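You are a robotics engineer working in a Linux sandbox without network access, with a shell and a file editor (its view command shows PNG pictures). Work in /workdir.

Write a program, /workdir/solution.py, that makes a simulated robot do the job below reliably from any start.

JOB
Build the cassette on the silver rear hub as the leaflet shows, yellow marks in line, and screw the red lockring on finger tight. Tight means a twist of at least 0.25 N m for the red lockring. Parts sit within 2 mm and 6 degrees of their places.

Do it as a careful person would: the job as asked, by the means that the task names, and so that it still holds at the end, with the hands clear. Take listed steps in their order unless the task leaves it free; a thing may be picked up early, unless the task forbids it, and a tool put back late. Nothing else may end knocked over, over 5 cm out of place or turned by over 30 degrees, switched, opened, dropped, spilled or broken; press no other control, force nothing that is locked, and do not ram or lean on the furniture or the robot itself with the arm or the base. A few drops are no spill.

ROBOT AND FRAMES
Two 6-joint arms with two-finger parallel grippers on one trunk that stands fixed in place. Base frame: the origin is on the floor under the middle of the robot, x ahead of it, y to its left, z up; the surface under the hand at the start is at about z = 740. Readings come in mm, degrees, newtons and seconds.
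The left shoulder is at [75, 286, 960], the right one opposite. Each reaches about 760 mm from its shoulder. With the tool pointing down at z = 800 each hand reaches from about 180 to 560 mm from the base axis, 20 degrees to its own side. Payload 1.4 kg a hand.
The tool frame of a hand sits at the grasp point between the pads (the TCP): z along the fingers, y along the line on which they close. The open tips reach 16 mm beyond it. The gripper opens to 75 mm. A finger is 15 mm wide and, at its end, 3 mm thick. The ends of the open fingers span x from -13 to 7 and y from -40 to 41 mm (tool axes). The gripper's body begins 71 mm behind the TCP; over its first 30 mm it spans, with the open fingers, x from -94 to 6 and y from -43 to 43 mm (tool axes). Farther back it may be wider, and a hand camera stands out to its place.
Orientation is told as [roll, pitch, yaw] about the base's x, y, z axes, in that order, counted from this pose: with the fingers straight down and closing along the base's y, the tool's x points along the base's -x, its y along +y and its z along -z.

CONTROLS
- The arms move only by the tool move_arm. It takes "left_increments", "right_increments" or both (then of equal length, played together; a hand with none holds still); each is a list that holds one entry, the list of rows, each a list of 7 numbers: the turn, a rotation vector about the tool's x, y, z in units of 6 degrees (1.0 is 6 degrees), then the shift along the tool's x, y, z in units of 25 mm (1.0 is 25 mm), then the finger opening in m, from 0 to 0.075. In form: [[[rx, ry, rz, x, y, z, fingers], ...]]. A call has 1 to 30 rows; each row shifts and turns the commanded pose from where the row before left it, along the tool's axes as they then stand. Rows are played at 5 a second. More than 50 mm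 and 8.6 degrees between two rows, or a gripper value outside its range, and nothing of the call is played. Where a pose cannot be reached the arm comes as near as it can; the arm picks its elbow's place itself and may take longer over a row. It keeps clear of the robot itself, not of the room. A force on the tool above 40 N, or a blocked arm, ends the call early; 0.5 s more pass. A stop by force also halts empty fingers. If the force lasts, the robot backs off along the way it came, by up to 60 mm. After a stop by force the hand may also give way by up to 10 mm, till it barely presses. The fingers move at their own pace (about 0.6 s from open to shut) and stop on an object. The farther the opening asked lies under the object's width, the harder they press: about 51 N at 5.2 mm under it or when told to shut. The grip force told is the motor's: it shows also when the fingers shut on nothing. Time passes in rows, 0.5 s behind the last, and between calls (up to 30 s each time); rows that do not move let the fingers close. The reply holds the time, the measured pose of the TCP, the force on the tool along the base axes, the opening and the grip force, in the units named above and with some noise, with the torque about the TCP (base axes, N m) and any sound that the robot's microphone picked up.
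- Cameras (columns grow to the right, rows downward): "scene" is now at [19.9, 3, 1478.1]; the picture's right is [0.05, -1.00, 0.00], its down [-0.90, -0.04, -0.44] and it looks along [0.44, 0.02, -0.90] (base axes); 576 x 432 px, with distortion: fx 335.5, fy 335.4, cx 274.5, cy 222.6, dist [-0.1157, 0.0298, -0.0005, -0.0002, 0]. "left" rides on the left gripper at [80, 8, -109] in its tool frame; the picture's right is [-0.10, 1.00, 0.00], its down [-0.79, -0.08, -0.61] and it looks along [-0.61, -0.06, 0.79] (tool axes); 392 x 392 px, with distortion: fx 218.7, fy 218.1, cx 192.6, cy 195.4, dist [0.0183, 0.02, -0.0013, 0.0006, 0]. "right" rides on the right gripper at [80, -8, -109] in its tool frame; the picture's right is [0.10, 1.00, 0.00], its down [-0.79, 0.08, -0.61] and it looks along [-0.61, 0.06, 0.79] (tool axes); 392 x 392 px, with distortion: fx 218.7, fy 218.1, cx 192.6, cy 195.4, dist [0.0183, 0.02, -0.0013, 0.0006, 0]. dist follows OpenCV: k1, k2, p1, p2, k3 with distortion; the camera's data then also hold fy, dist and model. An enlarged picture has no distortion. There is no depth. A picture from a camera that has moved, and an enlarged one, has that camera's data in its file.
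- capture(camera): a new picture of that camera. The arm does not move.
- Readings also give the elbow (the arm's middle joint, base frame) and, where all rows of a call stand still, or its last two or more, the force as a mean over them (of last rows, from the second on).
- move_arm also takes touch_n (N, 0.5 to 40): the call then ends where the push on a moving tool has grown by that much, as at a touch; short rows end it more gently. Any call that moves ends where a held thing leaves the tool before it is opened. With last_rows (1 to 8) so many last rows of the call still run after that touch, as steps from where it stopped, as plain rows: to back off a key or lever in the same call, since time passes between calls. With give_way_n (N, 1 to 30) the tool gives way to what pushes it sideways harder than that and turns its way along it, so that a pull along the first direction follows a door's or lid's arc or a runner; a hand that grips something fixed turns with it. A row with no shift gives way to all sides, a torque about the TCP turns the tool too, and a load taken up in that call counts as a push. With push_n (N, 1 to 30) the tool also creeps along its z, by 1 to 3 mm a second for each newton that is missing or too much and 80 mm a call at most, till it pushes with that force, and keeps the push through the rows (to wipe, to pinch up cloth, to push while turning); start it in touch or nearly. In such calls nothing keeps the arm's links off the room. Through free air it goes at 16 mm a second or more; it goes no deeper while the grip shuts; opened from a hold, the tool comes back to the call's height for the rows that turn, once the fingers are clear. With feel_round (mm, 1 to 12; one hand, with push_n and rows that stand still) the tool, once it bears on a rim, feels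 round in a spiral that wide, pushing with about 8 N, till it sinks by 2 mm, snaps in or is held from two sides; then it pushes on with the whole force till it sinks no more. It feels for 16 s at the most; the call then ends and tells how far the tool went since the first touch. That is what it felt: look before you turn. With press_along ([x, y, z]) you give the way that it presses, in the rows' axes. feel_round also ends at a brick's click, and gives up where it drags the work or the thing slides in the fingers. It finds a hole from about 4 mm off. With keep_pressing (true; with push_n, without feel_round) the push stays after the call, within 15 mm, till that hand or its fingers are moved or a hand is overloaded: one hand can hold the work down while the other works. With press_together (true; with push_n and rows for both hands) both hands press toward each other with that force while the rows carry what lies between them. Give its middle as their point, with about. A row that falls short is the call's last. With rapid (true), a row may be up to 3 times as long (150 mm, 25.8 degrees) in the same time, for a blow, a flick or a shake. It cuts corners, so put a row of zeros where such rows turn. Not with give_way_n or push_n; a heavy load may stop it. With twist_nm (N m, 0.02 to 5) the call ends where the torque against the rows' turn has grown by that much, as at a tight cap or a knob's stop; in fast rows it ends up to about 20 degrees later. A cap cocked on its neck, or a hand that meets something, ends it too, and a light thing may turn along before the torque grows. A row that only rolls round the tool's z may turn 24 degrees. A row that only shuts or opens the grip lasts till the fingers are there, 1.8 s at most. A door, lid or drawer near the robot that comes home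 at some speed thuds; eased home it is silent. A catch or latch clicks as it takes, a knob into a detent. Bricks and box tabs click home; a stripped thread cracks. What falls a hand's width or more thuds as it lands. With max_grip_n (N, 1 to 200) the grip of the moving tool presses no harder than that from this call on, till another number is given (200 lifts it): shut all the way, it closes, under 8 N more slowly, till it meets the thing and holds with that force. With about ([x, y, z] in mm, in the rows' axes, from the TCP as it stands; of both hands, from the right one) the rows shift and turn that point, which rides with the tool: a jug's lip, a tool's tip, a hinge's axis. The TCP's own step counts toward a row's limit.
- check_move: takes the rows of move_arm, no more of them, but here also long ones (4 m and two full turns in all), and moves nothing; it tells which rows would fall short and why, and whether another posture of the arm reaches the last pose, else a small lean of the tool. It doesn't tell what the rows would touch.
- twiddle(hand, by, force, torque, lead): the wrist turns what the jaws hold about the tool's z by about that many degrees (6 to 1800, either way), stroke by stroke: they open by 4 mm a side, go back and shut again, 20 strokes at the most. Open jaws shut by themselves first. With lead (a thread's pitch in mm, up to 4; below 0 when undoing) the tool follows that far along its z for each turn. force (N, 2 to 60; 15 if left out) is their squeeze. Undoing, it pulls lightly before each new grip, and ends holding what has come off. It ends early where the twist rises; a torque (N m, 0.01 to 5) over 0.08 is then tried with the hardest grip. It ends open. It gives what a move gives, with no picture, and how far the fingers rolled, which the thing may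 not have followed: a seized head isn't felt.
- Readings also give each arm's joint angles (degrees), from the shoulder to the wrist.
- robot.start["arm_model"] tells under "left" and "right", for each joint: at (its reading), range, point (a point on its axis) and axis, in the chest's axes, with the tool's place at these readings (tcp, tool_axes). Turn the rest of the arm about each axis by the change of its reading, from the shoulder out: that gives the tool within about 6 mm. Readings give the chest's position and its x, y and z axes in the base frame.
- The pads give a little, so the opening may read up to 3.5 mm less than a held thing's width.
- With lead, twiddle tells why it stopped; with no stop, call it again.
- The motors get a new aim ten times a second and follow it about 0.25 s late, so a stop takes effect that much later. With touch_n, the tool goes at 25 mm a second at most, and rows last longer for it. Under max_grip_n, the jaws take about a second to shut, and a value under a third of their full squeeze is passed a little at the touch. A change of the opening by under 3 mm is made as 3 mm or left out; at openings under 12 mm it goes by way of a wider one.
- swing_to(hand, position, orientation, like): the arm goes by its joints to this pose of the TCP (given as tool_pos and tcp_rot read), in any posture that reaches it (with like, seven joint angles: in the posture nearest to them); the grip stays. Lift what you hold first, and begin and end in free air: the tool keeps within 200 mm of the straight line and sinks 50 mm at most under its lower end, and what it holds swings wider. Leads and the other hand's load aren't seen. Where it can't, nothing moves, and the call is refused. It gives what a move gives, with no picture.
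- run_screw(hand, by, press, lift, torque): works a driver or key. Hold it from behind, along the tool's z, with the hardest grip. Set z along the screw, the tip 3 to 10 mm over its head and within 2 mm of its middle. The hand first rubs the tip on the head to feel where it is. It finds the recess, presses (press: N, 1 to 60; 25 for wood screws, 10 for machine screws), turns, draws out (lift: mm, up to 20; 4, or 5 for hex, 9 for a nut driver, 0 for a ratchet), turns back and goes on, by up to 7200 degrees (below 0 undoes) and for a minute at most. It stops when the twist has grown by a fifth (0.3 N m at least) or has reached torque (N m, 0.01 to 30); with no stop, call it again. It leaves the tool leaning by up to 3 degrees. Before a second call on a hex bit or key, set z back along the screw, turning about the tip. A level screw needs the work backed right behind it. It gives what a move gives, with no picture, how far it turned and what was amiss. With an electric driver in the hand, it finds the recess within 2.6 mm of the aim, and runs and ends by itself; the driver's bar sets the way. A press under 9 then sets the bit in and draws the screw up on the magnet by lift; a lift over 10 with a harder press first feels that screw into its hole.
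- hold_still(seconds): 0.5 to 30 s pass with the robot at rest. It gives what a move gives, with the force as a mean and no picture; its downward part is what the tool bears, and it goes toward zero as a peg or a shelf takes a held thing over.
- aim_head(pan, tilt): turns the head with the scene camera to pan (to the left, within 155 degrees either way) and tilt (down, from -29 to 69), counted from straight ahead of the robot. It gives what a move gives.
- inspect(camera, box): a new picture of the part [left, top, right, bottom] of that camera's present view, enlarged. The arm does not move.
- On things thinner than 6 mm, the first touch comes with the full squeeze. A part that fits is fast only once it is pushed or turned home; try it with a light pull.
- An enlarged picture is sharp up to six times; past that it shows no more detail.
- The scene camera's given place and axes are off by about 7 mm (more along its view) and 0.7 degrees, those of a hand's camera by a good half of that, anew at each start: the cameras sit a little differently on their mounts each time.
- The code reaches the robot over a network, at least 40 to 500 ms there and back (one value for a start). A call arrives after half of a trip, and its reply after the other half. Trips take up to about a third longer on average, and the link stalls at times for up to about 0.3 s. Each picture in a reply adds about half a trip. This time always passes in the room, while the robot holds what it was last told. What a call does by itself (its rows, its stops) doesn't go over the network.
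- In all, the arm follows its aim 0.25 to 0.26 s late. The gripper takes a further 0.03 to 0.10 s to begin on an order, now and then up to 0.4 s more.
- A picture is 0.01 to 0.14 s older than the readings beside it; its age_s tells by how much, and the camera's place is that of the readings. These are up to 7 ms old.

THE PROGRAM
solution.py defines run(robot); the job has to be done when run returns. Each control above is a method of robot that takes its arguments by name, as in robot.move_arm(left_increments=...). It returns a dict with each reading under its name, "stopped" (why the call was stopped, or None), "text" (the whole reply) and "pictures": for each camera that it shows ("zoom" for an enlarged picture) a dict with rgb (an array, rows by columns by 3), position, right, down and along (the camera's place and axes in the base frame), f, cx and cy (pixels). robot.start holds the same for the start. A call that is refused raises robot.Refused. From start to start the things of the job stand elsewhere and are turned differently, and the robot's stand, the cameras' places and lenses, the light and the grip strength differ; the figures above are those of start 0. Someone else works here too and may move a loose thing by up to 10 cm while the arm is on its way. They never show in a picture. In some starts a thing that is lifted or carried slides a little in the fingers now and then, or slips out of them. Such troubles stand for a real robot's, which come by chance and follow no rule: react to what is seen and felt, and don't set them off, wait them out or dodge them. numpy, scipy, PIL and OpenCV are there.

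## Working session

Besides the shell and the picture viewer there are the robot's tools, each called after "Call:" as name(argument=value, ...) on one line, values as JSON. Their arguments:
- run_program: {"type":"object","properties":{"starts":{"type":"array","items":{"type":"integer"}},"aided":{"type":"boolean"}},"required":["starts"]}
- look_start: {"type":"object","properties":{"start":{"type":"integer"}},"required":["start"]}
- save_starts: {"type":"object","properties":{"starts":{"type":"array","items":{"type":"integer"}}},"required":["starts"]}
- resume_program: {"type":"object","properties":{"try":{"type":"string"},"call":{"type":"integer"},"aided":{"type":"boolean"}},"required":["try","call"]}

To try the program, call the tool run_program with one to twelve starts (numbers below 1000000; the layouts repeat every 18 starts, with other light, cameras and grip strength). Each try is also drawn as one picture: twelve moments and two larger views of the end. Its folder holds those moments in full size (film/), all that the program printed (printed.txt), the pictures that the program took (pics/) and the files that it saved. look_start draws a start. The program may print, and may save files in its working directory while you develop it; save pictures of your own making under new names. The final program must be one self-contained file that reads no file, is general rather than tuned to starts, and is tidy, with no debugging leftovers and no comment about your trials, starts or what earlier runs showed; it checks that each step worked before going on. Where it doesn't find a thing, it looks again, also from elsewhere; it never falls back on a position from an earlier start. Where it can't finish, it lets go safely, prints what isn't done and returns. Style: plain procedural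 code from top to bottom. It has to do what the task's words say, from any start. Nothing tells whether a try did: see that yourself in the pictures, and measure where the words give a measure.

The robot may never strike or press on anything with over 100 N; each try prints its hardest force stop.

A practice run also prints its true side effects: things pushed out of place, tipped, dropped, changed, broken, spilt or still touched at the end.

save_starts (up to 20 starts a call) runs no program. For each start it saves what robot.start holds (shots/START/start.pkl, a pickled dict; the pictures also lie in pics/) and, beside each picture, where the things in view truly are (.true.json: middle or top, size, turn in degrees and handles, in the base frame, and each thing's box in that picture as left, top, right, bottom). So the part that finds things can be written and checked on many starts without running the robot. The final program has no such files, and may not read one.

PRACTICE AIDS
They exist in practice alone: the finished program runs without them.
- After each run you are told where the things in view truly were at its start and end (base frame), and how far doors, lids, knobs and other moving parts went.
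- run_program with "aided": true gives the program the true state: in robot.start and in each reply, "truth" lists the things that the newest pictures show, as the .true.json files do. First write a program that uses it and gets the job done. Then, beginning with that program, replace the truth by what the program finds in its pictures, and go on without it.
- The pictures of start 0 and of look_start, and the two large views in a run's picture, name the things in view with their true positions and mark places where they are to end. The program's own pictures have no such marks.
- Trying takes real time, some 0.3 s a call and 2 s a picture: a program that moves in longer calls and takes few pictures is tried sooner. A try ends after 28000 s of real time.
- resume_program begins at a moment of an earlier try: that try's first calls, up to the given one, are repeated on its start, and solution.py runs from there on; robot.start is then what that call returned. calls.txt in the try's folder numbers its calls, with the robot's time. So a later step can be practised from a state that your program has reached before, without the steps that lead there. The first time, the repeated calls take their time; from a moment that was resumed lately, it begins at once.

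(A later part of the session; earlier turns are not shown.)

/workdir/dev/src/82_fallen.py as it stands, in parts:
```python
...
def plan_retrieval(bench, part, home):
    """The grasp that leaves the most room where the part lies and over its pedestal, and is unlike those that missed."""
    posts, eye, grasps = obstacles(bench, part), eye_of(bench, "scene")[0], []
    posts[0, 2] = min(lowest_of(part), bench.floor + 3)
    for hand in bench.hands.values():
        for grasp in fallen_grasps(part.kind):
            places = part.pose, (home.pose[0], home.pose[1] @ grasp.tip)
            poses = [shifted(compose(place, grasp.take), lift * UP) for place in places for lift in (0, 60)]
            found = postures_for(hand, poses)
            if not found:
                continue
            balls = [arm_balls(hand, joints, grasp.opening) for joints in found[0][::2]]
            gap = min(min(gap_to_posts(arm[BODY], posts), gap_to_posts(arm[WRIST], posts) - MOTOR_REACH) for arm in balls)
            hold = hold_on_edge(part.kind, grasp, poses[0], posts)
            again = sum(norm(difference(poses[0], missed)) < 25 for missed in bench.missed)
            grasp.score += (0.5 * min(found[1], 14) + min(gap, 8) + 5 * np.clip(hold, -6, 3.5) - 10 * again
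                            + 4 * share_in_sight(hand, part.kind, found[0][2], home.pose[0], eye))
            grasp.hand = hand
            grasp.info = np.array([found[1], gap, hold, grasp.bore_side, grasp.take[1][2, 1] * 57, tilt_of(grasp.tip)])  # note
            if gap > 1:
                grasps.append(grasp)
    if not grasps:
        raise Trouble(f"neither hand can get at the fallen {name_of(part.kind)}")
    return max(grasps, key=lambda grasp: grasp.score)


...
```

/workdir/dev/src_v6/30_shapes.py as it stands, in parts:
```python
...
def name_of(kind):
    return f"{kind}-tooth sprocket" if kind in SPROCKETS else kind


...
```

```bash
cd /workdir; for r in runs/051_*; do echo "== $r"; grep -E "DROP |TRUTH|TROUBLE|RETRIEVE|tipped|fallen" $r/log.txt | sed 's/  */ /g;s/\[ /[/g;s/ \]/]/g; s/-tooth sprocket//; s/black spacer ring/sp/; s/neither hand can get at the fallen/NOPLAN/' | awk '{k=$0; sub(/^\[[^]]*\] /,"",k); if(k!=p && k!=pp && k!=ppp) print; ppp=pp; pp=p; p=k}' | cut -c1-130 | head -24; done
```

```text
== runs/051_start102
[146 298s] TROUBLE the 24 can't be made out in the hand
[147 298s] TRUTH twenty-four [485.0, -114.0, 894.0] -93.00 5
[279 537s] DROP 21 3 0.00
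[279 537s] TROUBLE forced drop
[280 537s] TRUTH twenty-one [354.0, 227.0, 768.0] -64.00 25
[322 561s] tipped #135 0.88 [359.8 241.1 767.8] 24.27
[322 561s] RETRIEVE 21 left [25.9 61.2 3.2 -1. -11.9 0.] 12.00
[324 594s] fallen #136 0.82 [-1.9 -2.3 1.1 0.1 1. -0.5]
[324 594s] RETRIEVE 21 left [26. 48.6 3.5 -1. -11.9 0.] 13.40
[326 599s] fallen #137 0.82 [-0.1 0.2 0.3 -0.1 -0.1 -0.]
[326 599s] RETRIEVE 21 left [26.8 73.6 3.5 -1. -11.9 0.] 12.00
[328 606s] fallen #138 0.90 [1.2 0.1 -0.7 0.3 0.2 0.]
[339 632s] fallen grip 27.00 28.47
[344 642s] TROUBLE the left arm was stopped in row 6 (left hand): the held thing left the tool; the commanded pose is now the meas
[345 642s] TRUTH twenty-one [341.0, 248.0, 768.0] -24.00 24
[345 642s] TRUTH cassette job board [425.0, -105.0, 756.0] -90.00 0
[382 653s] tipped #144 0.81 [347.2 262.1 765.2] 23.81
[382 653s] RETRIEVE 21 left [18.8 38.6 3.6 -1. -11.9 0.] 13.40
[384 684s] fallen #145 0.78 [1.6 -0.2 -1.3 0.3 0.9 -0.4]
[384 684s] RETRIEVE 21 left [13.7 42.7 3.8 -1. -11.9 0.] 16.91
[387 695s] fallen #146 0.85 [-3.6 -0. 1.6 -0.6 -0.1 0.1]
[387 695s] RETRIEVE 21 left [27.8 27.1 3.5 -1. -11.9 0.] 12.00
[389 705s] fallen #147 0.81 [3.7 1.9 -1.6 0.6 0.1 0.2]
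[398 727s] fallen grip 27.40 28.47
== runs/051_start103
[171 358s] DROP spacer 1 0.00
[171 358s] TROUBLE forced drop
[172 358s] TRUTH sp [263.0, -36.0, 767.0] -68.00 52
[172 358s] TRUTH cassette job board [375.0, 95.0, 756.0] -90.00 0
[210 384s] tipped #82 0.75 [262.5 -35.2 742.1] 48.16
[210 384s] RETRIEVE spacer left [10.8 47.1 3.3 -1. -11.9 0.] 13.40
[212 414s] fallen #83 0.88 [-2.3 -2.5 5.3 0.3 -3. -1.1]
[212 414s] RETRIEVE spacer left [9.4 46. 5.5 -1. -11.9 0.] 12.00
[214 418s] fallen #84 0.77 [-0.6 1. 0.9 0.2 0. 0.2]
[223 441s] fallen grip 2.50 4.89
[477 957s] DROP 17 2 0.00
[477 957s] TROUBLE forced drop
[478 957s] TRUTH seventeen [455.0, -48.0, 768.0] -82.00 31
[510 983s] tipped #224 0.89 [454.1 -46.5 746.7] 30.82
[510 983s] RETRIEVE 17 right [6.8 7.1 1.2 -1. 0. 0.] 6.00
[512 1016s] fallen #225 0.13 [12.3 2.4 -1.9 54.1 20. -103.8]
[512 1016s] TROUBLE the fallen 17 can't be made out
[513 1016s] TRUTH seventeen [423.0, -44.0, 762.0] -68.00 21
[540 1031s] tipped #226 1.00 [421.5 -42.5 742.2] 21.07
[540 1031s] RETRIEVE 17 right [25.5 15.3 4.3 1. 11.9 0.] 12.00
[542 1061s] fallen #227 0.86 [0.2 0.6 -2.4 0. 0.8 0.2]
[547 1078s] fallen grip 19.50 20.60
[765 1493s] DROP 13 1 0.00
[765 1493s] TROUBLE forced drop
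== runs/051_start106
[177 315s] DROP spacer 3 0.00
[177 315s] TROUBLE forced drop
[178 315s] TRUTH sp [339.0, -223.0, 765.0] -88.00 45
[178 315s] TRUTH cassette job board [425.0, -105.0, 756.0] -90.00 0
[212 339s] tipped #85 0.95 [342.3 -224.8 759.4] 44.73
[212 339s] RETRIEVE spacer right [21.5 9.3 5.5 0. 0. 0.] 36.00
[214 355s] fallen #86 0.83 [-2.6 -0.6 -0.5 -0.1 0.4 -0.]
[219 368s] fallen grip 40.60 43.00
[266 415s] tipped #96 0.81 [338.8 -228.4 759.7] 53.80
[266 415s] RETRIEVE spacer right [14.2 17.1 5.5 -1. -11.9 0.] 43.37
[268 431s] fallen #97 0.59 [-2.8 -0.9 -1.1 -0.1 0.4 -0.1]
[273 443s] fallen grip 0.00 4.89
[275 446s] TROUBLE the fingers missed the fallen spacer
[276 446s] TRUTH sp [329.0, -216.0, 766.0] -175.00 46
[276 446s] TRUTH cassette job board [425.0, -105.0, 756.0] -90.00 0
[306 457s] tipped #100 0.90 [331.8 -217.6 759.4] 45.70
[306 457s] RETRIEVE spacer right [20.6 19.2 5.5 1. 11.9 0.] 12.00
[308 474s] fallen #101 0.81 [-1.9 -1.7 -0.6 -0.5 0.1 0.1]
[317 495s] fallen grip 0.00 4.89
[319 498s] TROUBLE the fingers missed the fallen spacer
[320 498s] TRUTH sp [329.0, -216.0, 765.0] -173.00 46
[320 498s] TRUTH cassette job board [425.0, -105.0, 756.0] -90.00 0
[349 508s] tipped #106 0.92 [331.2 -217.3 759.2] 45.31
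[349 508s] RETRIEVE spacer right [16.7 12. 4.2 0. 0. 0.] 24.00
== runs/051_start90
[65 110s] DROP 28 1 0.00
[65 110s] TROUBLE forced drop
[259 492s] DROP 21 4 0.00
[260 492s] TRUTH twenty-one [303.0, 305.0, 767.0] -64.00 22
[301 516s] tipped #110 0.88 [297.4 301. 762.8] 22.69
[301 516s] RETRIEVE 21 left [16.2 33.2 4.3 -1. -11.9 0.] 12.00
[303 549s] fallen #111 0.12 [15.7 6.7 2.4 0.2 -9.1 11.3]
[303 549s] TROUBLE the fallen 21 can't be made out
[304 549s] TRUTH twenty-one [364.0, 308.0, 750.0] -20.00 0
[334 561s] tipped #112 0.95 [359. 304.9 744.1] 0.62
[334 561s] RETRIEVE 21 left [23.8 51.9 2.3 -1. 0. 0.] 0.00
[336 588s] fallen #113 0.93 [-0.1 -1.9 -1.4 -0.1 -0.2 -0.5]
[345 611s] fallen grip 28.00 29.11
[525 976s] DROP spacer 3 0.00
[525 976s] TROUBLE forced drop
[526 976s] TRUTH sp [289.0, -193.0, 765.0] -80.00 45
[526 976s] TRUTH cassette job board [375.0, -5.0, 756.0] -90.00 0
[558 1002s] tipped #198 0.94 [280.5 -197.5 757.8] 44.89
[558 1002s] RETRIEVE spacer right [13.1 9.3 5.5 0. 0. 0.] 24.00
[560 1023s] fallen #199 0.92 [-0.4 -2.8 -0. -0.7 0.2 0.4]
[565 1036s] fallen grip 40.80 43.00
[847 1551s] DROP 13 1 0.00
[847 1551s] TROUBLE forced drop
[848 1551s] TRUTH thirteen [461.0, -340.0, 769.0] -78.00 44
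== runs/051_start91
[102 184s] DROP spacer 1 0.00
[102 184s] TROUBLE forced drop
[103 184s] TRUTH sp [365.0, -143.0, 750.0] -59.00 180
[103 184s] TRUTH cassette job board [425.0, -5.0, 756.0] -90.00 0
[140 208s] tipped #36 0.46 [397.1 -134.9 796.4] 11.12
[142 208s] tipped #37 0.52 [412.5 -141.3 769.2] 9.94
[144 208s] tipped #38 0.69 [420.9 -50.9 758.] 61.11
[144 208s] RETRIEVE spacer right [37.5 4.9 -85.6 0. 0. 24.] 66.00
[146 235s] fallen #39 0.55 [12.9 8.1 1. -0.9 -7.9 1.4]
[146 235s] TROUBLE NOPLAN spacer
[147 235s] TRUTH sp [365.0, -143.0, 750.0] -59.00 180
[147 235s] TRUTH cassette job board [425.0, -5.0, 756.0] -90.00 0
[179 248s] tipped #40 0.46 [398. -135.3 797.3] 12.19
[181 248s] tipped #41 0.51 [410.6 -144.5 769.6] 8.82
[183 248s] tipped #42 0.71 [420.8 -50.7 758.1] 61.08
[183 248s] RETRIEVE spacer right [37.6 4.5 -86.3 0. 0. 24.] 66.00
[185 274s] fallen #43 0.57 [11.6 7.3 2.7 -0.8 -7.6 1.4]
[185 274s] TROUBLE NOPLAN spacer
[186 274s] TRUTH sp [365.0, -143.0, 750.0] -59.00 180
[186 274s] TRUTH cassette job board [425.0, -5.0, 756.0] -90.00 0
[218 286s] tipped #44 0.46 [396.4 -140. 796.8] 11.57
[220 286s] tipped #45 0.52 [411.1 -144.6 768.5] 8.93
[222 286s] tipped #46 0.75 [420.6 -53.8 758.5] 61.04
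[222 286s] RETRIEVE spacer right [37.3 7.9 -41.9 0. 0. 24.] 66.00
== runs/051_start92
[318 548s] DROP 19 2 0.00
[318 548s] TROUBLE forced drop
[319 548s] TRUTH nineteen [308.0, 146.0, 769.0] -103.00 28
[353 571s] tipped #181 0.81 [304. 143. 776.3] 27.16
[353 571s] RETRIEVE 19 left [13.7 68.1 3.1 -1. -11.9 0.] 13.40
[355 594s] fallen #182 0.77 [-2.5 -1.9 -0.5 0.2 0.5 -0.3]
[364 615s] fallen grip 22.40 24.53
[563 933s] DROP spacer 1 0.00
[563 933s] TROUBLE forced drop
[564 933s] TRUTH sp [315.0, -343.0, 750.0] -65.00 180
[564 933s] TRUTH cassette job board [375.0, -55.0, 756.0] -90.00 0
[594 967s] TROUBLE the spacer can't be made out on the hub
[643 1003s] tipped #312 0.67 [314.8 -342.9 769.9] 0.82
[645 1003s] tipped #313 0.48 [367.9 -334.5 776.4] 7.48
[647 1003s] tipped #314 0.49 [369.5 -260.7 770.2] 7.73
[649 1003s] tipped #315 0.55 [370.6 -189. 762.5] 9.33
[651 1003s] tipped #316 0.73 [376.9 -95.9 755.5] 63.98
[651 1003s] RETRIEVE spacer right [33.3 2. -81.2 0. 0. 24.] 66.00
[653 1020s] fallen #317 0.72 [9.6 0.2 3.1 0.1 -10.1 0.2]
[657 1028s] TROUBLE the spacer is not where it was
[658 1028s] TRUTH twenty-eight [435.0, -55.0, 850.0] -90.00 5
[658 1028s] TRUTH sp [436.0, -55.0, 857.0] -88.00 5
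[658 1028s] TRUTH twenty-four [435.0, -55.0, 854.0] -90.00 5
[658 1028s] TRUTH sp [436.0, -55.0, 866.0] -85.00 5
== runs/051_start93
[60 91s] DROP 28 4 0.00
[60 91s] TROUBLE forced drop
[61 91s] TRUTH twenty-eight [495.0, 406.0, 769.0] -79.00 19
[106 116s] tipped #15 0.88 [506.1 395.1 763.2] 18.63
[106 116s] RETRIEVE 28 left [27.6 62.5 4. -1. -11.9 0.] 13.40
[108 140s] fallen #16 0.91 [3.4 1. -0.1 1.1 -0.7 -0.2]
[108 140s] RETRIEVE 28 left [15.1 8.3 4. 1. 0. 0.] 6.00
[110 145s] fallen #17 0.86 [-0.3 -1.1 -1.1 -0.2 0. 0.1]
[121 170s] fallen grip 0.00 43.21
[123 174s] TROUBLE the fingers missed the fallen 28
[124 174s] TRUTH twenty-eight [515.0, 400.0, 768.0] -87.00 18
[162 183s] tipped #23 0.87 [526.6 388.8 762.4] 17.85
[162 183s] RETRIEVE 28 left [22.5 8.7 4.3 1. 11.9 0.] 12.00
[164 207s] fallen #24 0.88 [1.3 -0.3 -1.5 0.5 -2.1 0.6]
[169 221s] fallen grip 40.70 42.27
[440 707s] DROP 19 4 0.00
[440 707s] TROUBLE forced drop
[441 707s] TRUTH nineteen [377.0, 303.0, 767.0] -89.00 25
[480 732s] tipped #172 0.92 [388.2 293.5 762.1] 25.34
[480 732s] RETRIEVE 19 left [23.5 56.9 4. -1. -11.9 0.] 16.91
[482 758s] fallen #173 0.81 [0.1 -1.4 -2.9 0.7 -0.4 0.2]
[482 758s] RETRIEVE 19 left [17.9 55.8 4.3 -1. -11.9 0.] 21.52
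[484 764s] fallen #174 0.82 [-0.6 0. 0.2 -0.1 0.3 -0.1]
[484 764s] RETRIEVE 19 left [15.7 33.6 4.3 -1. 0. 0.] 12.00
== runs/051_start94
[93 206s] DROP spacer 2 0.00
[93 206s] TROUBLE forced drop
[94 206s] TRUTH sp [365.0, -71.0, 767.0] -64.00 55
[94 206s] TRUTH cassette job board [375.0, 45.0, 756.0] -90.00 0
[133 233s] tipped #33 0.86 [375.1 -80.9 757.1] 54.65
[133 233s] RETRIEVE spacer right [34.1 6.1 5.5 0. 0. 24.] 66.00
[135 272s] fallen #34 0.78 [-5. -10.2 14.5 0.4 0.1 -0.4]
[135 272s] RETRIEVE spacer right [35.5 11.4 5.5 0. 0. 18.] 60.00
[137 278s] fallen #35 0.36 [0.3 -0.4 0.5 -0.6 0.3 -0.]
[137 278s] TROUBLE the fallen spacer can't be made out
[138 278s] TRUTH sp [365.0, -71.0, 767.0] -64.00 55
[138 278s] TRUTH cassette job board [375.0, 45.0, 756.0] -90.00 0
[172 291s] tipped #36 0.86 [375.1 -80.9 757.1] 54.63
[172 291s] RETRIEVE spacer right [34.1 6.4 5.5 0. 0. 24.] 66.00
[174 329s] fallen #37 0.81 [-5.9 -10.2 14.9 0.3 0.2 -0.4]
[174 329s] RETRIEVE spacer right [35.4 11.8 5.5 0. 0. 18.] 60.00
[176 335s] fallen #38 0.38 [1. -2. 1.1 -3.9 2. 0.]
[176 335s] TROUBLE the fallen spacer can't be made out
[177 335s] TRUTH sp [365.0, -71.0, 767.0] -64.00 55
[177 335s] TRUTH cassette job board [375.0, 45.0, 756.0] -90.00 0
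[212 348s] tipped #39 0.86 [375.2 -81. 757.1] 54.64
[212 348s] RETRIEVE spacer right [34.1 6.5 5.5 0. 0. 24.] 66.00
[214 386s] fallen #40 0.82 [-6.3 -10. 15.3 0.3 0.2 -0.4]
[214 386s] RETRIEVE spacer right [35.3 12.2 5.5 0. 0. 18.] 60.00
== runs/051_start96
[63 104s] DROP 28 4 0.00
[63 104s] TROUBLE forced drop
[64 104s] TRUTH twenty-eight [540.0, 245.0, 768.0] -79.00 18
[107 128s] tipped #17 0.88 [549.1 239.2 762.] 17.39
[107 128s] RETRIEVE 28 left [22.6 63.6 4.3 -1. -11.9 0.] 12.00
[109 156s] fallen #18 0.88 [2.6 -2.1 -1.2 0.7 -0.3 0.1]
[114 169s] fallen grip 40.90 42.27
[263 433s] DROP 24 1 0.00
[263 433s] TROUBLE forced drop
[264 433s] TRUTH twenty-four [560.0, 113.0, 771.0] -106.00 14
[309 460s] tipped #92 0.90 [570. 107.1 766.6] 13.00
[578 1002s] TROUBLE the right arm was stopped in row 7 (right hand): the held thing left the tool; the commanded pose is now the m
[579 1002s] TRUTH seventeen [560.0, -195.0, 771.0] -87.00 10
[612 1028s] tipped #269 0.86 [571.2 -200.9 769.9] 10.21
[612 1028s] RETRIEVE 17 right [14.7 11.2 1.1 1. 11.9 0.] 37.69
[614 1051s] fallen #270 0.91 [2.6 1.3 -2.8 0.2 -0. 0.8]
[623 1073s] fallen grip 16.00 20.60
[625 1077s] TROUBLE the fingers missed the fallen 17
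[626 1077s] TRUTH seventeen [536.0, -181.0, 765.0] -86.00 24
[654 1088s] tipped #275 1.00 [546.6 -186.6 762.6] 24.65
[654 1088s] RETRIEVE 17 right [13.2 30.5 4.3 1. 11.9 0.] 12.00
[656 1110s] fallen #276 0.89 [0.3 0.7 -0.9 0.1 -0.1 0.6]
[669 1140s] fallen grip 18.90 20.60
[710 1182s] tipped #288 0.77 [608.3 -195.9 780.] 50.19
== runs/051_start97
[62 101s] DROP 28 3 0.00
[62 101s] TROUBLE forced drop
[63 101s] TRUTH twenty-eight [501.0, 272.0, 771.0] -74.00 6
[106 124s] tipped #16 0.77 [542. 222.4 776.8] 53.33
[106 124s] TROUBLE NOPLAN 28
[143 149s] tipped #17 0.78 [541.7 242.3 776.8] 53.33
[180 171s] tipped #18 0.77 [541.7 241.4 776.8] 53.32
[217 195s] tipped #19 0.78 [541.6 253.8 776.5] 53.35
== runs/051_start98
[138 249s] DROP 24 1 0.00
[138 249s] TROUBLE forced drop
[139 249s] TRUTH twenty-four [561.0, 215.0, 771.0] -102.00 13
[184 277s] tipped #62 0.81 [597.4 211.2 793.2] 49.91
[184 277s] TROUBLE NOPLAN 24
[222 300s] tipped #63 0.81 [597.3 221. 793.2] 49.92
[259 323s] tipped #64 0.81 [597.2 222. 793.1] 49.92
[298 343s] tipped #65 0.81 [597.4 211.2 793.2] 49.91
== runs/051_start99
[65 94s] DROP 28 3 0.00
[65 94s] TROUBLE forced drop
[66 94s] TRUTH twenty-eight [546.0, 311.0, 769.0] -78.00 20
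[112 118s] tipped #16 0.87 [535.7 303.9 769.8] 19.03
[112 118s] RETRIEVE 28 left [13.4 40.1 1.9 -1. -11.9 0.] 21.52
[114 143s] fallen #17 0.87 [2.3 -1.7 -0.5 0.5 -0.5 -0.1]
[125 168s] fallen grip 40.50 42.27
[257 389s] DROP 24 1 0.00
[257 389s] TROUBLE forced drop
[512 864s] DROP spacer 4 0.00
[513 864s] TRUTH sp [394.0, -193.0, 764.0] -86.00 42
[513 864s] TRUTH cassette job board [475.0, -5.0, 756.0] -90.00 0
[545 889s] tipped #211 0.95 [386.4 -200.4 764.6] 41.85
[545 889s] RETRIEVE spacer right [14.6 9.6 5.5 0. 0. 0.] 24.00
[547 905s] fallen #212 0.95 [-5. -0.4 4.3 -0.6 0.8 0.1]
[552 917s] fallen grip 40.60 43.00
[597 964s] tipped #222 0.84 [371.7 -210.3 774.2] 21.68
[597 964s] RETRIEVE spacer right [14.2 46.8 5.5 0. 0. 0.] 0.00
[599 980s] fallen #223 0.90 [-5.9 1.2 3.1 -0.3 0.6 0.]
[599 980s] RETRIEVE spacer right [10.9 42.9 5.5 0. 0. 0.] 0.00
[601 986s] fallen #224 0.88 [-0.3 -0.8 0.8 -0.2 0. 0.1]
[608 1002s] fallen grip 41.70 43.00
[712 1165s] DROP 17 3 0.00
[712 1165s] TROUBLE forced drop
```

```bash
cd /workdir; cat dev/show.py; for s in 90 96 99 102 103; do echo == $s; grep -E "tipped|TRUTH|found (13|17)|TROUBLE" runs/051_start$s/log.txt | tail -7 | sed 's/  */ /g' | cut -c1-120; done; python3 - <<'EOF'
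import cv2,numpy as np
L=[('97',16),('98',62),('96',288),('91',38),('91',36),('92',312),('103',225),('90',111),('94',35)]
ims=[cv2.resize(cv2.imread(f'/workdir/runs/051_start{s}/fit_{n:03d}.jpg'),(520,420)) for s,n in L]
cv2.imwrite('/workdir/pics/a.png',np.vstack([np.hstack(ims[i:i+3]) for i in (0,3,6)]))
EOF
```

```text
import sys,glob,cv2,numpy as np
sys.path.insert(0,'/workdir/dev')
from plot import grid
# show.py run cols n|run:n ...
def rd(R): return sorted(glob.glob(f'/workdir/runs/{R}*'))[0]
cols=int(sys.argv[2]); ims=[]
for n in sys.argv[3:]:
    R,n=n.split(':') if ':' in n else (sys.argv[1],n)
    im=cv2.imread(f'{rd(R)}/fit_{int(n):03d}.jpg')[...,::-1].copy()
    if im.shape[1]>700: lab=im[:24,:250].copy(); im=im[32:620,138:726].copy(); im[:24,:250]=lab
    s=min(500,1500//cols); ims.append(cv2.resize(im,(s,s),interpolation=cv2.INTER_AREA))
grid(ims,cols)
== 90
[927 1658s] tipped #387 0.78 [ 490.3 -337.1 776.5] 56.11
[927 1658s] TROUBLE neither hand can get at the fallen 13-tooth sprocket
[928 1658s] TRUTH thirteen-tooth sprocket [461.0, -340.0, 769.0] -78.00 44
[945 1681s] found 13 [ 458. -255.1 763.5] 45.93 0.37
[949 1681s] tipped #388 0.78 [ 490.6 -328. 775.9] 56.27
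[949 1681s] TROUBLE neither hand can get at the fallen 13-tooth sprocket
[950 1681s] TRUTH thirteen-tooth sprocket [461.0, -340.0, 769.0] -78.00 44
== 96
[736 1200s] TROUBLE neither hand can get at the fallen 17-tooth sprocket
[737 1200s] TRUTH seventeen-tooth sprocket [572.0, -199.0, 770.0] -89.00 33
[754 1218s] found 17 [402. 42.1 756. ] 170.65 0.29
[756 1218s] found 13 [ 580.7 -394.7 772.1] -170.70 0.82
[762 1218s] tipped #290 0.77 [ 608.3 -197. 780. ] 50.18
[762 1218s] TROUBLE neither hand can get at the fallen 17-tooth sprocket
[763 1218s] TRUTH seventeen-tooth sprocket [572.0, -199.0, 770.0] -89.00 33
== 99
[794 1223s] TROUBLE neither hand can get at the fallen 17-tooth sprocket
[795 1223s] TRUTH seventeen-tooth sprocket [568.0, -135.0, 769.0] -79.00 31
[811 1239s] found 17 [388.1 88.3 764.2] -80.56 0.29
[813 1239s] found 13 [ 559.8 -346.5 775.7] -170.94 0.82
[819 1239s] tipped #280 0.77 [ 588.1 -188.2 785.1] 50.90
[819 1239s] TROUBLE neither hand can get at the fallen 17-tooth sprocket
[820 1239s] TRUTH seventeen-tooth sprocket [568.0, -135.0, 769.0] -79.00 31
== 102
[855 1508s] TRUTH seventeen-tooth sprocket [528.0, -201.0, 762.0] -61.00 20
[872 1532s] found 17 [350.6 5.8 761.6] -29.95 0.32
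[874 1532s] found 13 [ 537.6 -421.6 769.1] -169.98 0.82
[885 1532s] tipped #319 0.77 [ 564. -268.1 781.1] 52.46
[885 1532s] TROUBLE neither hand can get at the fallen 17-tooth sprocket
[886 1532s] TRUTH black spacer ring [485.0, -105.0, 865.0] 37.00 180
[886 1532s] TRUTH seventeen-tooth sprocket [528.0, -201.0, 762.0] -61.00 20
== 103
[836 1569s] tipped #366 0.78 [ 501.7 -231.5 761.4] 56.25
[836 1569s] TROUBLE neither hand can get at the fallen 13-tooth sprocket
[837 1569s] TRUTH thirteen-tooth sprocket [464.0, -244.0, 769.0] -74.00 44
[853 1596s] found 13 [578.2 141.7 774.6] -57.79 0.39
[857 1596s] tipped #367 0.79 [ 501.6 -224.8 761.5] 56.30
[857 1596s] TROUBLE neither hand can get at the fallen 13-tooth sprocket
[858 1596s] TRUTH thirteen-tooth sprocket [464.0, -244.0, 769.0] -74.00 44
```

View /workdir/pics/a.png

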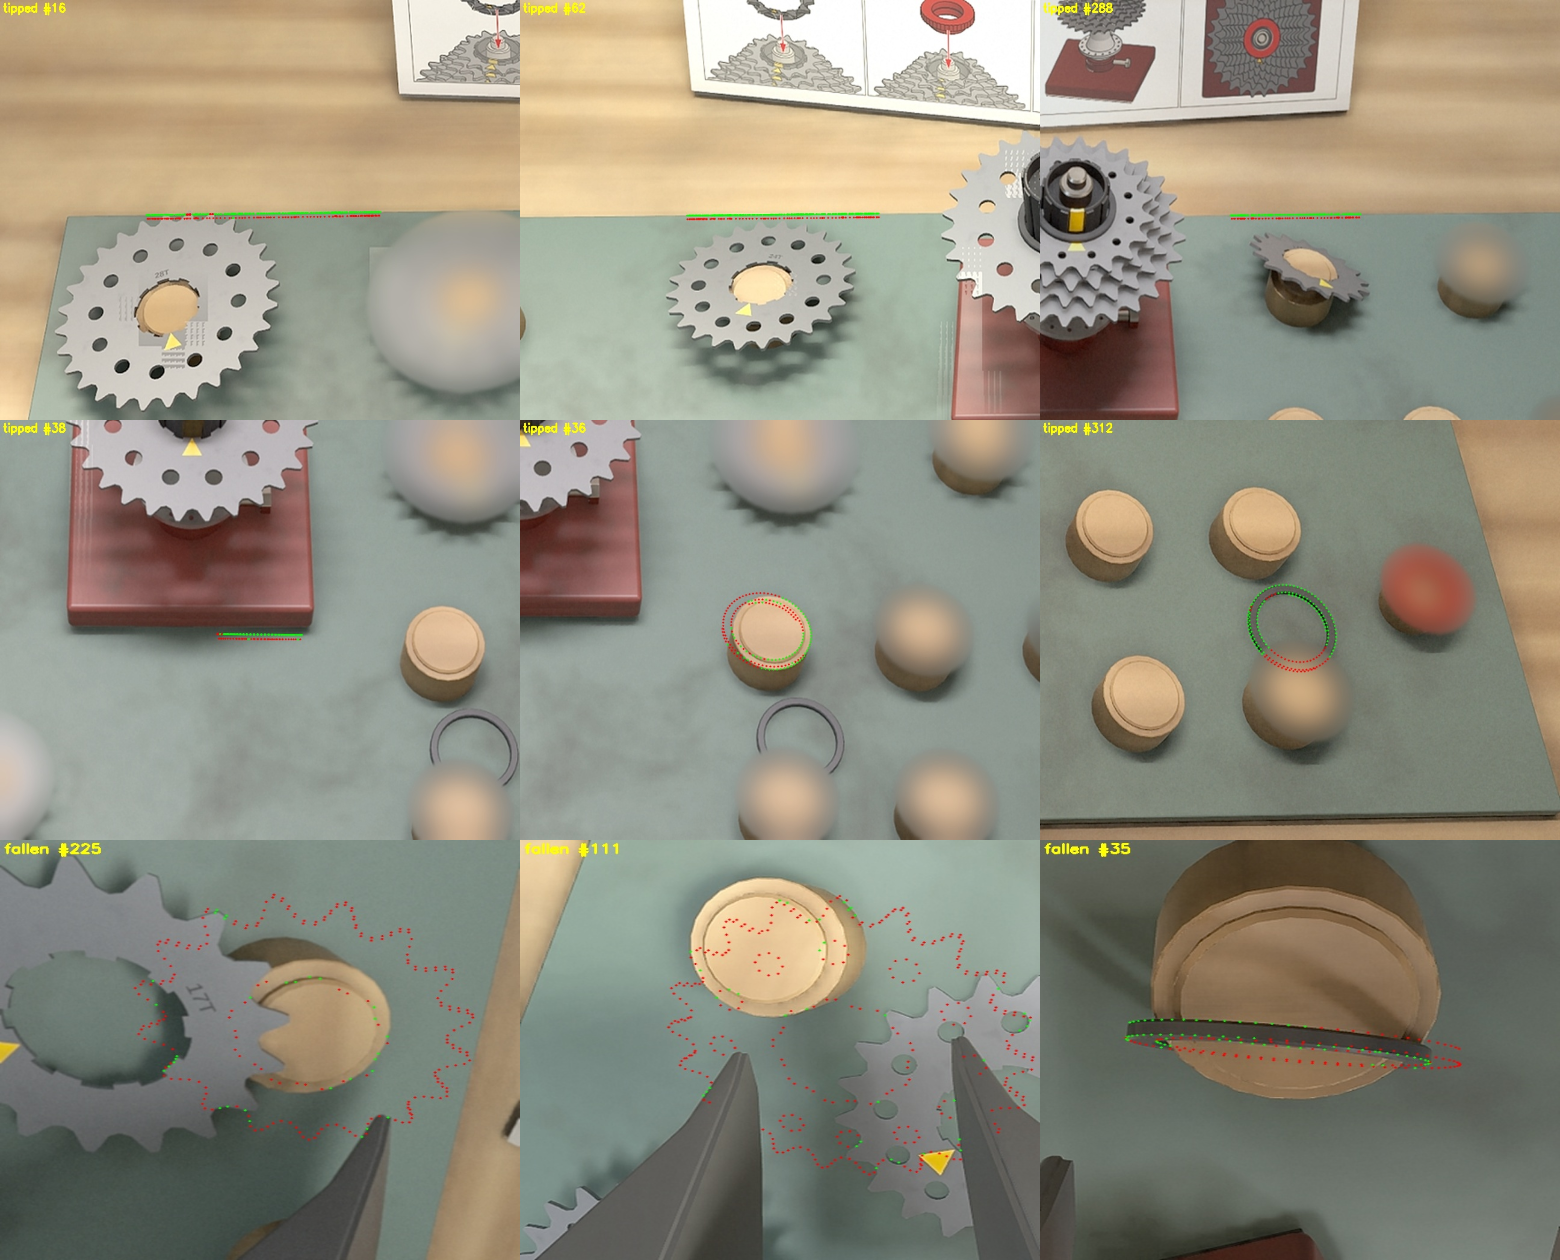

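```bash
cd /workdir; f() { awk -v a=$2 -v b=$3 '{n=substr($1,2)+0; if(n>=a && n<=b) print}' runs/051_start$1/log.txt | grep -Ev "settled|found|mark|tier|close_in|\] sight|cassette job" | sed 's/  */ /g;s/\[ /[/g;s/ \]/]/g'| cut -c1-150; }; echo 106; f 106 214 266; echo 99; f 99 547 597;  echo 93; grep -n "DROP " runs/051_start93/log.txt; f 93 640 1001 | head -70
```

```text
106
[214 355s] fallen #86 0.83 [-2.6 -0.6 -0.5 -0.1 0.4 -0.]
[218 366s] sunk [-0.8 1.6 -0.7 0.3 -0. -0.1]
[219 368s] fallen grip 40.60 43.00
[223 378s] over home #89 0.49 [-2.5 -1.1 -0. -0.1 0. -0.] [-3. -1. 12.1 -0. 0. 0.1]
[225 382s] over home #90 0.48 [-1.2 1.1 -0. -0. -0. 0.] [-2.3 1.1 7.5 -0.1 0.1 -0.]
[227 386s] over home #91 0.43 [-0.2 -0.9 -0. -0. 0. 0.] [-2.5 0.7 6.7 0.5 0.6 0.]
[229 390s] over home #92 0.48 [-0.3 0.2 0. 0. 0. -0.] [-1.9 1.2 6.5 0.4 0.5 -0.1]
[231 394s] over home #93 0.60 [0.7 -2.9 -0.1 0.1 -0.2 -0.] [3.5 2. 6.2 1.9 -0.5 0.1]
[233 398s] over home #94 0.52 [0.2 -0.9 -0. 0.1 -0.1 -0.] [4.5 3.2 6.1 1.5 -0.9 -0.1]
[235 402s] over home #95 0.69 [2. -0.2 0.1 0. 0.1 0.] [9.3 4.5 5.8 1.7 -1.2 -0.]
[266 415s] tipped #96 0.81 [338.8 -228.4 759.7] 53.80
[266 415s] survey 12 [486.1 -105.9 878.4] 179.69 746.51
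[266 415s] RETRIEVE spacer right [14.2 17.1 5.5 -1. -11.9 0.] 43.37
99
[547 905s] fallen #212 0.95 [-5. -0.4 4.3 -0.6 0.8 0.1]
[551 915s] sunk [1.7 -0.3 -0.3 0.3 -0.1 -0.1]
[552 917s] fallen grip 40.60 43.00
[556 928s] over home #215 0.87 [1.3 0.9 -0. 0. -0.1 -0.] [0.5 0.9 11.5 0. 0.2 0.1]
[558 932s] over home #216 0.84 [-0.3 -0.6 -0. 0.1 -0.1 0.] [0.2 -0.3 6.9 0.1 -0.4 0.]
[560 936s] over home #217 0.85 [0.4 0.3 0. -0. -0.1 0.] [0.2 -0.7 7.3 -0.1 -0. -0.2]
[562 940s] over home #218 0.83 [-0.2 -1. -0. 0.1 -0.1 -0.] [0.3 -0.2 7.2 0.1 -0. 0.3]
[564 944s] over home #219 0.78 [0.4 0.3 0. 0.1 -0. 0.] [3.6 2.5 2.2 0.3 -0.9 0.3]
[566 948s] over home #220 0.84 [-0.1 0.1 -0. 0.1 -0.1 0.] [3.6 2.1 2.2 0.4 -0.9 0.1]
[568 952s] over home #221 0.81 [0.1 0.4 0. 0. -0.1 -0.] [3.8 2. 2. 0.3 -0.9 -0.2]
[597 964s] tipped #222 0.84 [371.7 -210.3 774.2] 21.68
[597 964s] survey 8 [525. -11.1 882.2] -179.92 748.87
[597 964s] RETRIEVE spacer right [14.2 46.8 5.5 0. 0. 0.] 0.00
93
59:[60 91s] DROP 28 4 0.00
460:[440 707s] DROP 19 4 0.00
593:[584 934s] DROP spacer 2 0.00
[647 1043s] TROUBLE the right hand doesn't come to rest at the spacer
[648 1043s] TRUTH black spacer ring [366.0, -84.0, 750.0] -25.00 180
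[648 1043s] CHECKPOINT 7_2 648
[671 1053s] tipped #226 0.89 [370.8 -92.2 755.6] 1.52
[671 1053s] survey 8 [494. 86. 876.4] 179.62 743.40
[671 1053s] RETRIEVE spacer right [37.5 50.8 5.5 0. 0. 0.] 0.00
[673 1069s] fallen #227 0.86 [-1.8 -1. -7.3 -0.2 -0.9 0.]
[673 1069s] RETRIEVE spacer right [36.4 47.6 2.9 0. 0. 0.] 0.00
[675 1074s] fallen #228 0.85 [2.1 -1.4 -0.2 0.1 -0.4 0.]
[683 1094s] sunk [0.4 1.3 -7.8 0.5 -0.2 0.1]
[685 1098s] sunk [0.5 1.3 -7.7 0.6 -0.2 -0.]
[687 1102s] sunk [0.5 1.3 -7.5 0.7 0.1 0.]
[688 1104s] fallen grip 0.00 43.00
[690 1107s] TROUBLE the fingers missed the fallen spacer
[691 1107s] TRUTH black spacer ring [366.0, -83.0, 750.0] -26.00 180
[691 1107s] CHECKPOINT 7_3 691
[714 1118s] tipped #235 0.90 [370.2 -91.4 756.1] 1.41
[714 1118s] survey 8 [494.1 86.1 876.3] 179.61 743.40
[714 1118s] RETRIEVE spacer left [15.3 44.4 5.5 0. 0. 0.] 0.00
[717 1137s] fallen #236 0.87 [-1.4 -8.5 -9.7 -0. -2.5 0.]
[717 1137s] RETRIEVE spacer left [13.6 49.2 2.9 0. 0. 0.] 0.00
[720 1150s] fallen #237 0.94 [1.1 2.3 -0. -1. 1.4 -0.]
[724 1162s] sunk [-0.7 -0.4 -3.5 0. 0.2 0.]
[726 1166s] sunk [-0.4 -0.2 -3.5 -0. 0.4 -0.1]
[728 1170s] sunk [-0.5 0.5 -3.6 -0.1 0.2 -0.]
[729 1172s] fallen grip 41.20 43.00
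[733 1181s] over home #242 0.00 [0. 0. 0. 0. 0. 0.] [0.7 -0.4 8.1 -0.4 0. -0.2]
[735 1185s] over home #243 0.00 [0. 0. 0. 0. 0. 0.] [0.4 1.5 7.1 0. -0.2 0.1]
[737 1188s] over home #244 0.00 [0. 0. 0. 0. 0. 0.] [0.1 1. 7.1 0.3 0. 0.1]
[739 1192s] over home #245 0.00 [0. 0. 0. 0. 0. 0.] [-0.2 0.7 7.2 0.1 -0.2 -0.]
[741 1196s] over home #246 0.00 [0. 0. 0. 0. 0. 0.] [0.2 0.2 6.2 0.2 -0.2 0.2]
[772 1213s] tipped #247 0.75 [345.6 -109.9 759.6] 53.41
[772 1213s] survey 8 [494.1 86. 876.4] 179.63 743.40
[772 1213s] RETRIEVE spacer right [3.3 15.3 5.5 0. 0. 0.] 24.00
[774 1228s] fallen #248 0.85 [-7.3 -0.4 3.8 -0.6 1.2 0.3]
[774 1228s] RETRIEVE spacer left [3.7 8.6 5.5 0. 0. 0.] 30.00
[779 1248s] fallen #249 0.83 [-0.1 -5.1 -3.2 0.3 -0.6 -0.1]
[779 1248s] RETRIEVE spacer right [18.7 33.1 5.5 0. 0. 0.] 36.00
[784 1266s] fallen #250 0.68 [0.2 5.3 1.3 -0.1 0.3 -0.]
[790 1279s] sunk [0.1 1. 0.5 0.1 -0.2 -0.]
[791 1281s] fallen grip 40.50 43.00
[795 1293s] over home #254 0.00 [0. 0. 0. 0. 0. 0.] [0.1 -0.3 10.7 -0.1 0.1 0.2]
[797 1297s] over home #255 0.00 [0. 0. 0. 0. 0. 0.] [3.2 2.3 10.3 0.7 -0.7 0.]
[799 1301s] over home #256 0.00 [0. 0. 0. 0. 0. 0.] [3. 3. 10. 0.6 -0.7 -0.1]
[801 1304s] over home #257 0.00 [0. 0. 0. 0. 0. 0.] [3.5 2.7 10. 0.7 -0.7 -0.1]
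[803 1309s] over home #258 0.00 [0. 0. 0. 0. 0. 0.] [6.5 6.5 7.3 1.5 -1.6 0.1]
[805 1313s] over home #259 0.00 [0. 0. 0. 0. 0. 0.] [7. 6.5 6.9 1.6 -1.8 0.1]
[807 1316s] over home #260 0.00 [0. 0. 0. 0. 0. 0.] [7. 6.5 6.8 1.6 -1.9 0.1]
[837 1330s] tipped #261 0.82 [347.7 -110.6 758.9] 51.65
[837 1330s] survey 8 [494.1 86. 876.4] 179.63 743.40
[837 1330s] RETRIEVE spacer right [15.4 31.3 5.5 0. 0. 0.] 30.00
[839 1346s] fallen #262 0.88 [-7.6 -0.3 2.5 -0.5 1.4 0.2]
[839 1346s] RETRIEVE spacer left [9.5 7.9 5.5 0. 0. 0.] 30.00
[844 1366s] fallen #263 0.85 [0.6 -5.4 -1.7 0.2 -0.6 -0.]
[844 1366s] RETRIEVE spacer right [15.8 27.4 5.5 0. 0. 0.] 30.00
[849 1385s] fallen #264 0.76 [-0.5 5.6 1.9 -0.1 0.5 -0.]
[853 1394s] sunk [1.4 2. -2.9 1. 0.8 -0.7]
[854 1396s] fallen grip 40.50 43.00
[858 1408s] over home #267 0.00 [0. 0. 0. 0. 0. 0.] [1.1 0.7 10.1 0.5 -0.4 -0.]
[860 1412s] over home #268 0.00 [0. 0. 0. 0. 0. 0.] [3.4 3.5 9.7 0.9 -0.8 -0.]
[862 1416s] over home #269 0.00 [0. 0. 0. 0. 0. 0.] [3.5 3.6 9.6 0.9 -0.9 0.1]
[864 1420s] over home #270 0.00 [0. 0. 0. 0. 0. 0.] [3.5 3.4 9.4 0.9 -0.5 0.2]
[866 1424s] over home #271 0.00 [0. 0. 0. 0. 0. 0.] [7.2 6.2 9.5 1.6 -1.6 -0.1]
[868 1428s] over home #272 0.00 [0. 0. 0. 0. 0. 0.] [8.5 7.4 9. 1.9 -1.8 -0.1]
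[870 1432s] over home #273 0.00 [0. 0. 0. 0. 0. 0.] [9.3 9. 6.3 1.9 -2.3 0.1]
[899 1445s] tipped #274 0.93 [347.3 -107.7 759.8] 45.39
[899 1445s] survey 8 [494.2 86.1 876.4] 179.62 743.40
[899 1445s] RETRIEVE spacer right [12.4 20. 5.5 0. 0. 0.] 24.00
[901 1462s] fallen #275 0.89 [-6.6 -1. 3.4 -0.7 0.6 0.3]
[907 1477s] sunk [-0. 0.2 0.8 0.2 -0.1 -0.1]
```

```bash
cd /workdir; python3 dev/show.py 051_start93 3 226 228 233 239 245 257 051_start106:89 051_start106:93 051_start99:219; f() { awk -v a=$2 -v b=$3 '{n=substr($1,2)+0; if(n>=a && n<=b) print}' runs/051_start$1/log.txt | grep -Ev "settled|found|mark|tier|cassette job" | sed 's/  */ /g;s/\[ /[/g;s/ \]/]/g'| cut -c1-150; }; f 93 584 648 | grep -v "sight #" | head -24; f 93 675 683
```

```text
[584 934s] DROP spacer 2 0.00
[584 934s] TROUBLE forced drop
[585 934s] TRUTH black spacer ring [366.0, -83.0, 750.0] -25.00 180
[585 934s] CHECKPOINT 7_1 585
[603 959s] seated #208 0.44 [-0.2 1. 5.8] [-9.9 -0.9 0.1]
[613 959s] tipped #209 0.88 [370.3 -92.1 755.9] 1.56
[613 959s] survey 8 [493.8 86.1 876.4] 179.60 743.40
[613 959s] RETRIEVE spacer right [37.4 50.9 5.5 0. 0. 0.] 0.00
[615 975s] fallen #210 0.89 [-1. -1.6 -7.6 -0.2 -1.2 0.]
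[615 975s] RETRIEVE spacer right [40.5 40.9 3. 0. 0. 0.] 0.00
[617 982s] fallen #211 0.87 [1.8 0.7 0.7 -0.1 -0.2 0.]
[619 989s] close_in [2.7 -2. -1.8 -0.3 -0.3 0.2]
[621 993s] close_in [2.8 -1.7 -1.8 -0. -0.3 0.1]
[623 997s] close_in [3.2 -1. -0.9 -0.1 -0.7 0.2]
[625 1001s] close_in [3.5 -0.8 -0. 0.2 -0.7 0.1]
[627 1005s] close_in [3.7 -0.6 0.4 -0. -0.9 -0.1]
[629 1009s] close_in [3.7 -0.6 0.6 0. -0.8 -0.1]
[631 1013s] close_in [3.6 -0.7 0.5 0. -0.8 0.1]
[633 1016s] close_in [3.6 -0.8 0.5 -0.1 -0.7 0.2]
[635 1020s] close_in [3.5 -0.7 0.7 0.1 -0.5 0.1]
[637 1024s] close_in [3.5 -0.7 0.4 -0. -0.8 0.]
[639 1028s] close_in [3.5 -0.7 0.5 0.1 -0.8 0.]
[641 1032s] close_in [3.5 -0.7 0.5 0.2 -0.7 0.1]
[643 1036s] close_in [3.5 -0.6 0.5 0.1 -0.7 -0.1]
[675 1074s] fallen #228 0.85 [2.1 -1.4 -0.2 0.1 -0.4 0.]
[677 1082s] sight #229 0.76 [-0.1 1.5 -0.1 -0.2 0. 0.]
[677 1082s] close_in [-2.7 2.6 -1.9 -0. 0.3 0.1]
[679 1086s] sight #230 0.79 [-0. 0.1 -0. 0.1 0. -0.]
[679 1086s] close_in [-1.7 2.6 -0.4 0.6 0.3 0.2]
[681 1090s] sight #231 0.72 [-0.4 0.4 0.1 -0. 0.1 -0.]
[681 1090s] close_in [-0. 1.6 0.7 0.3 0. -0.]
[683 1094s] sight #232 0.74 [0.4 -0.2 -0.9 0.1 0. -0.]
[683 1094s] sunk [0.4 1.3 -7.8 0.5 -0.2 0.1]
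```

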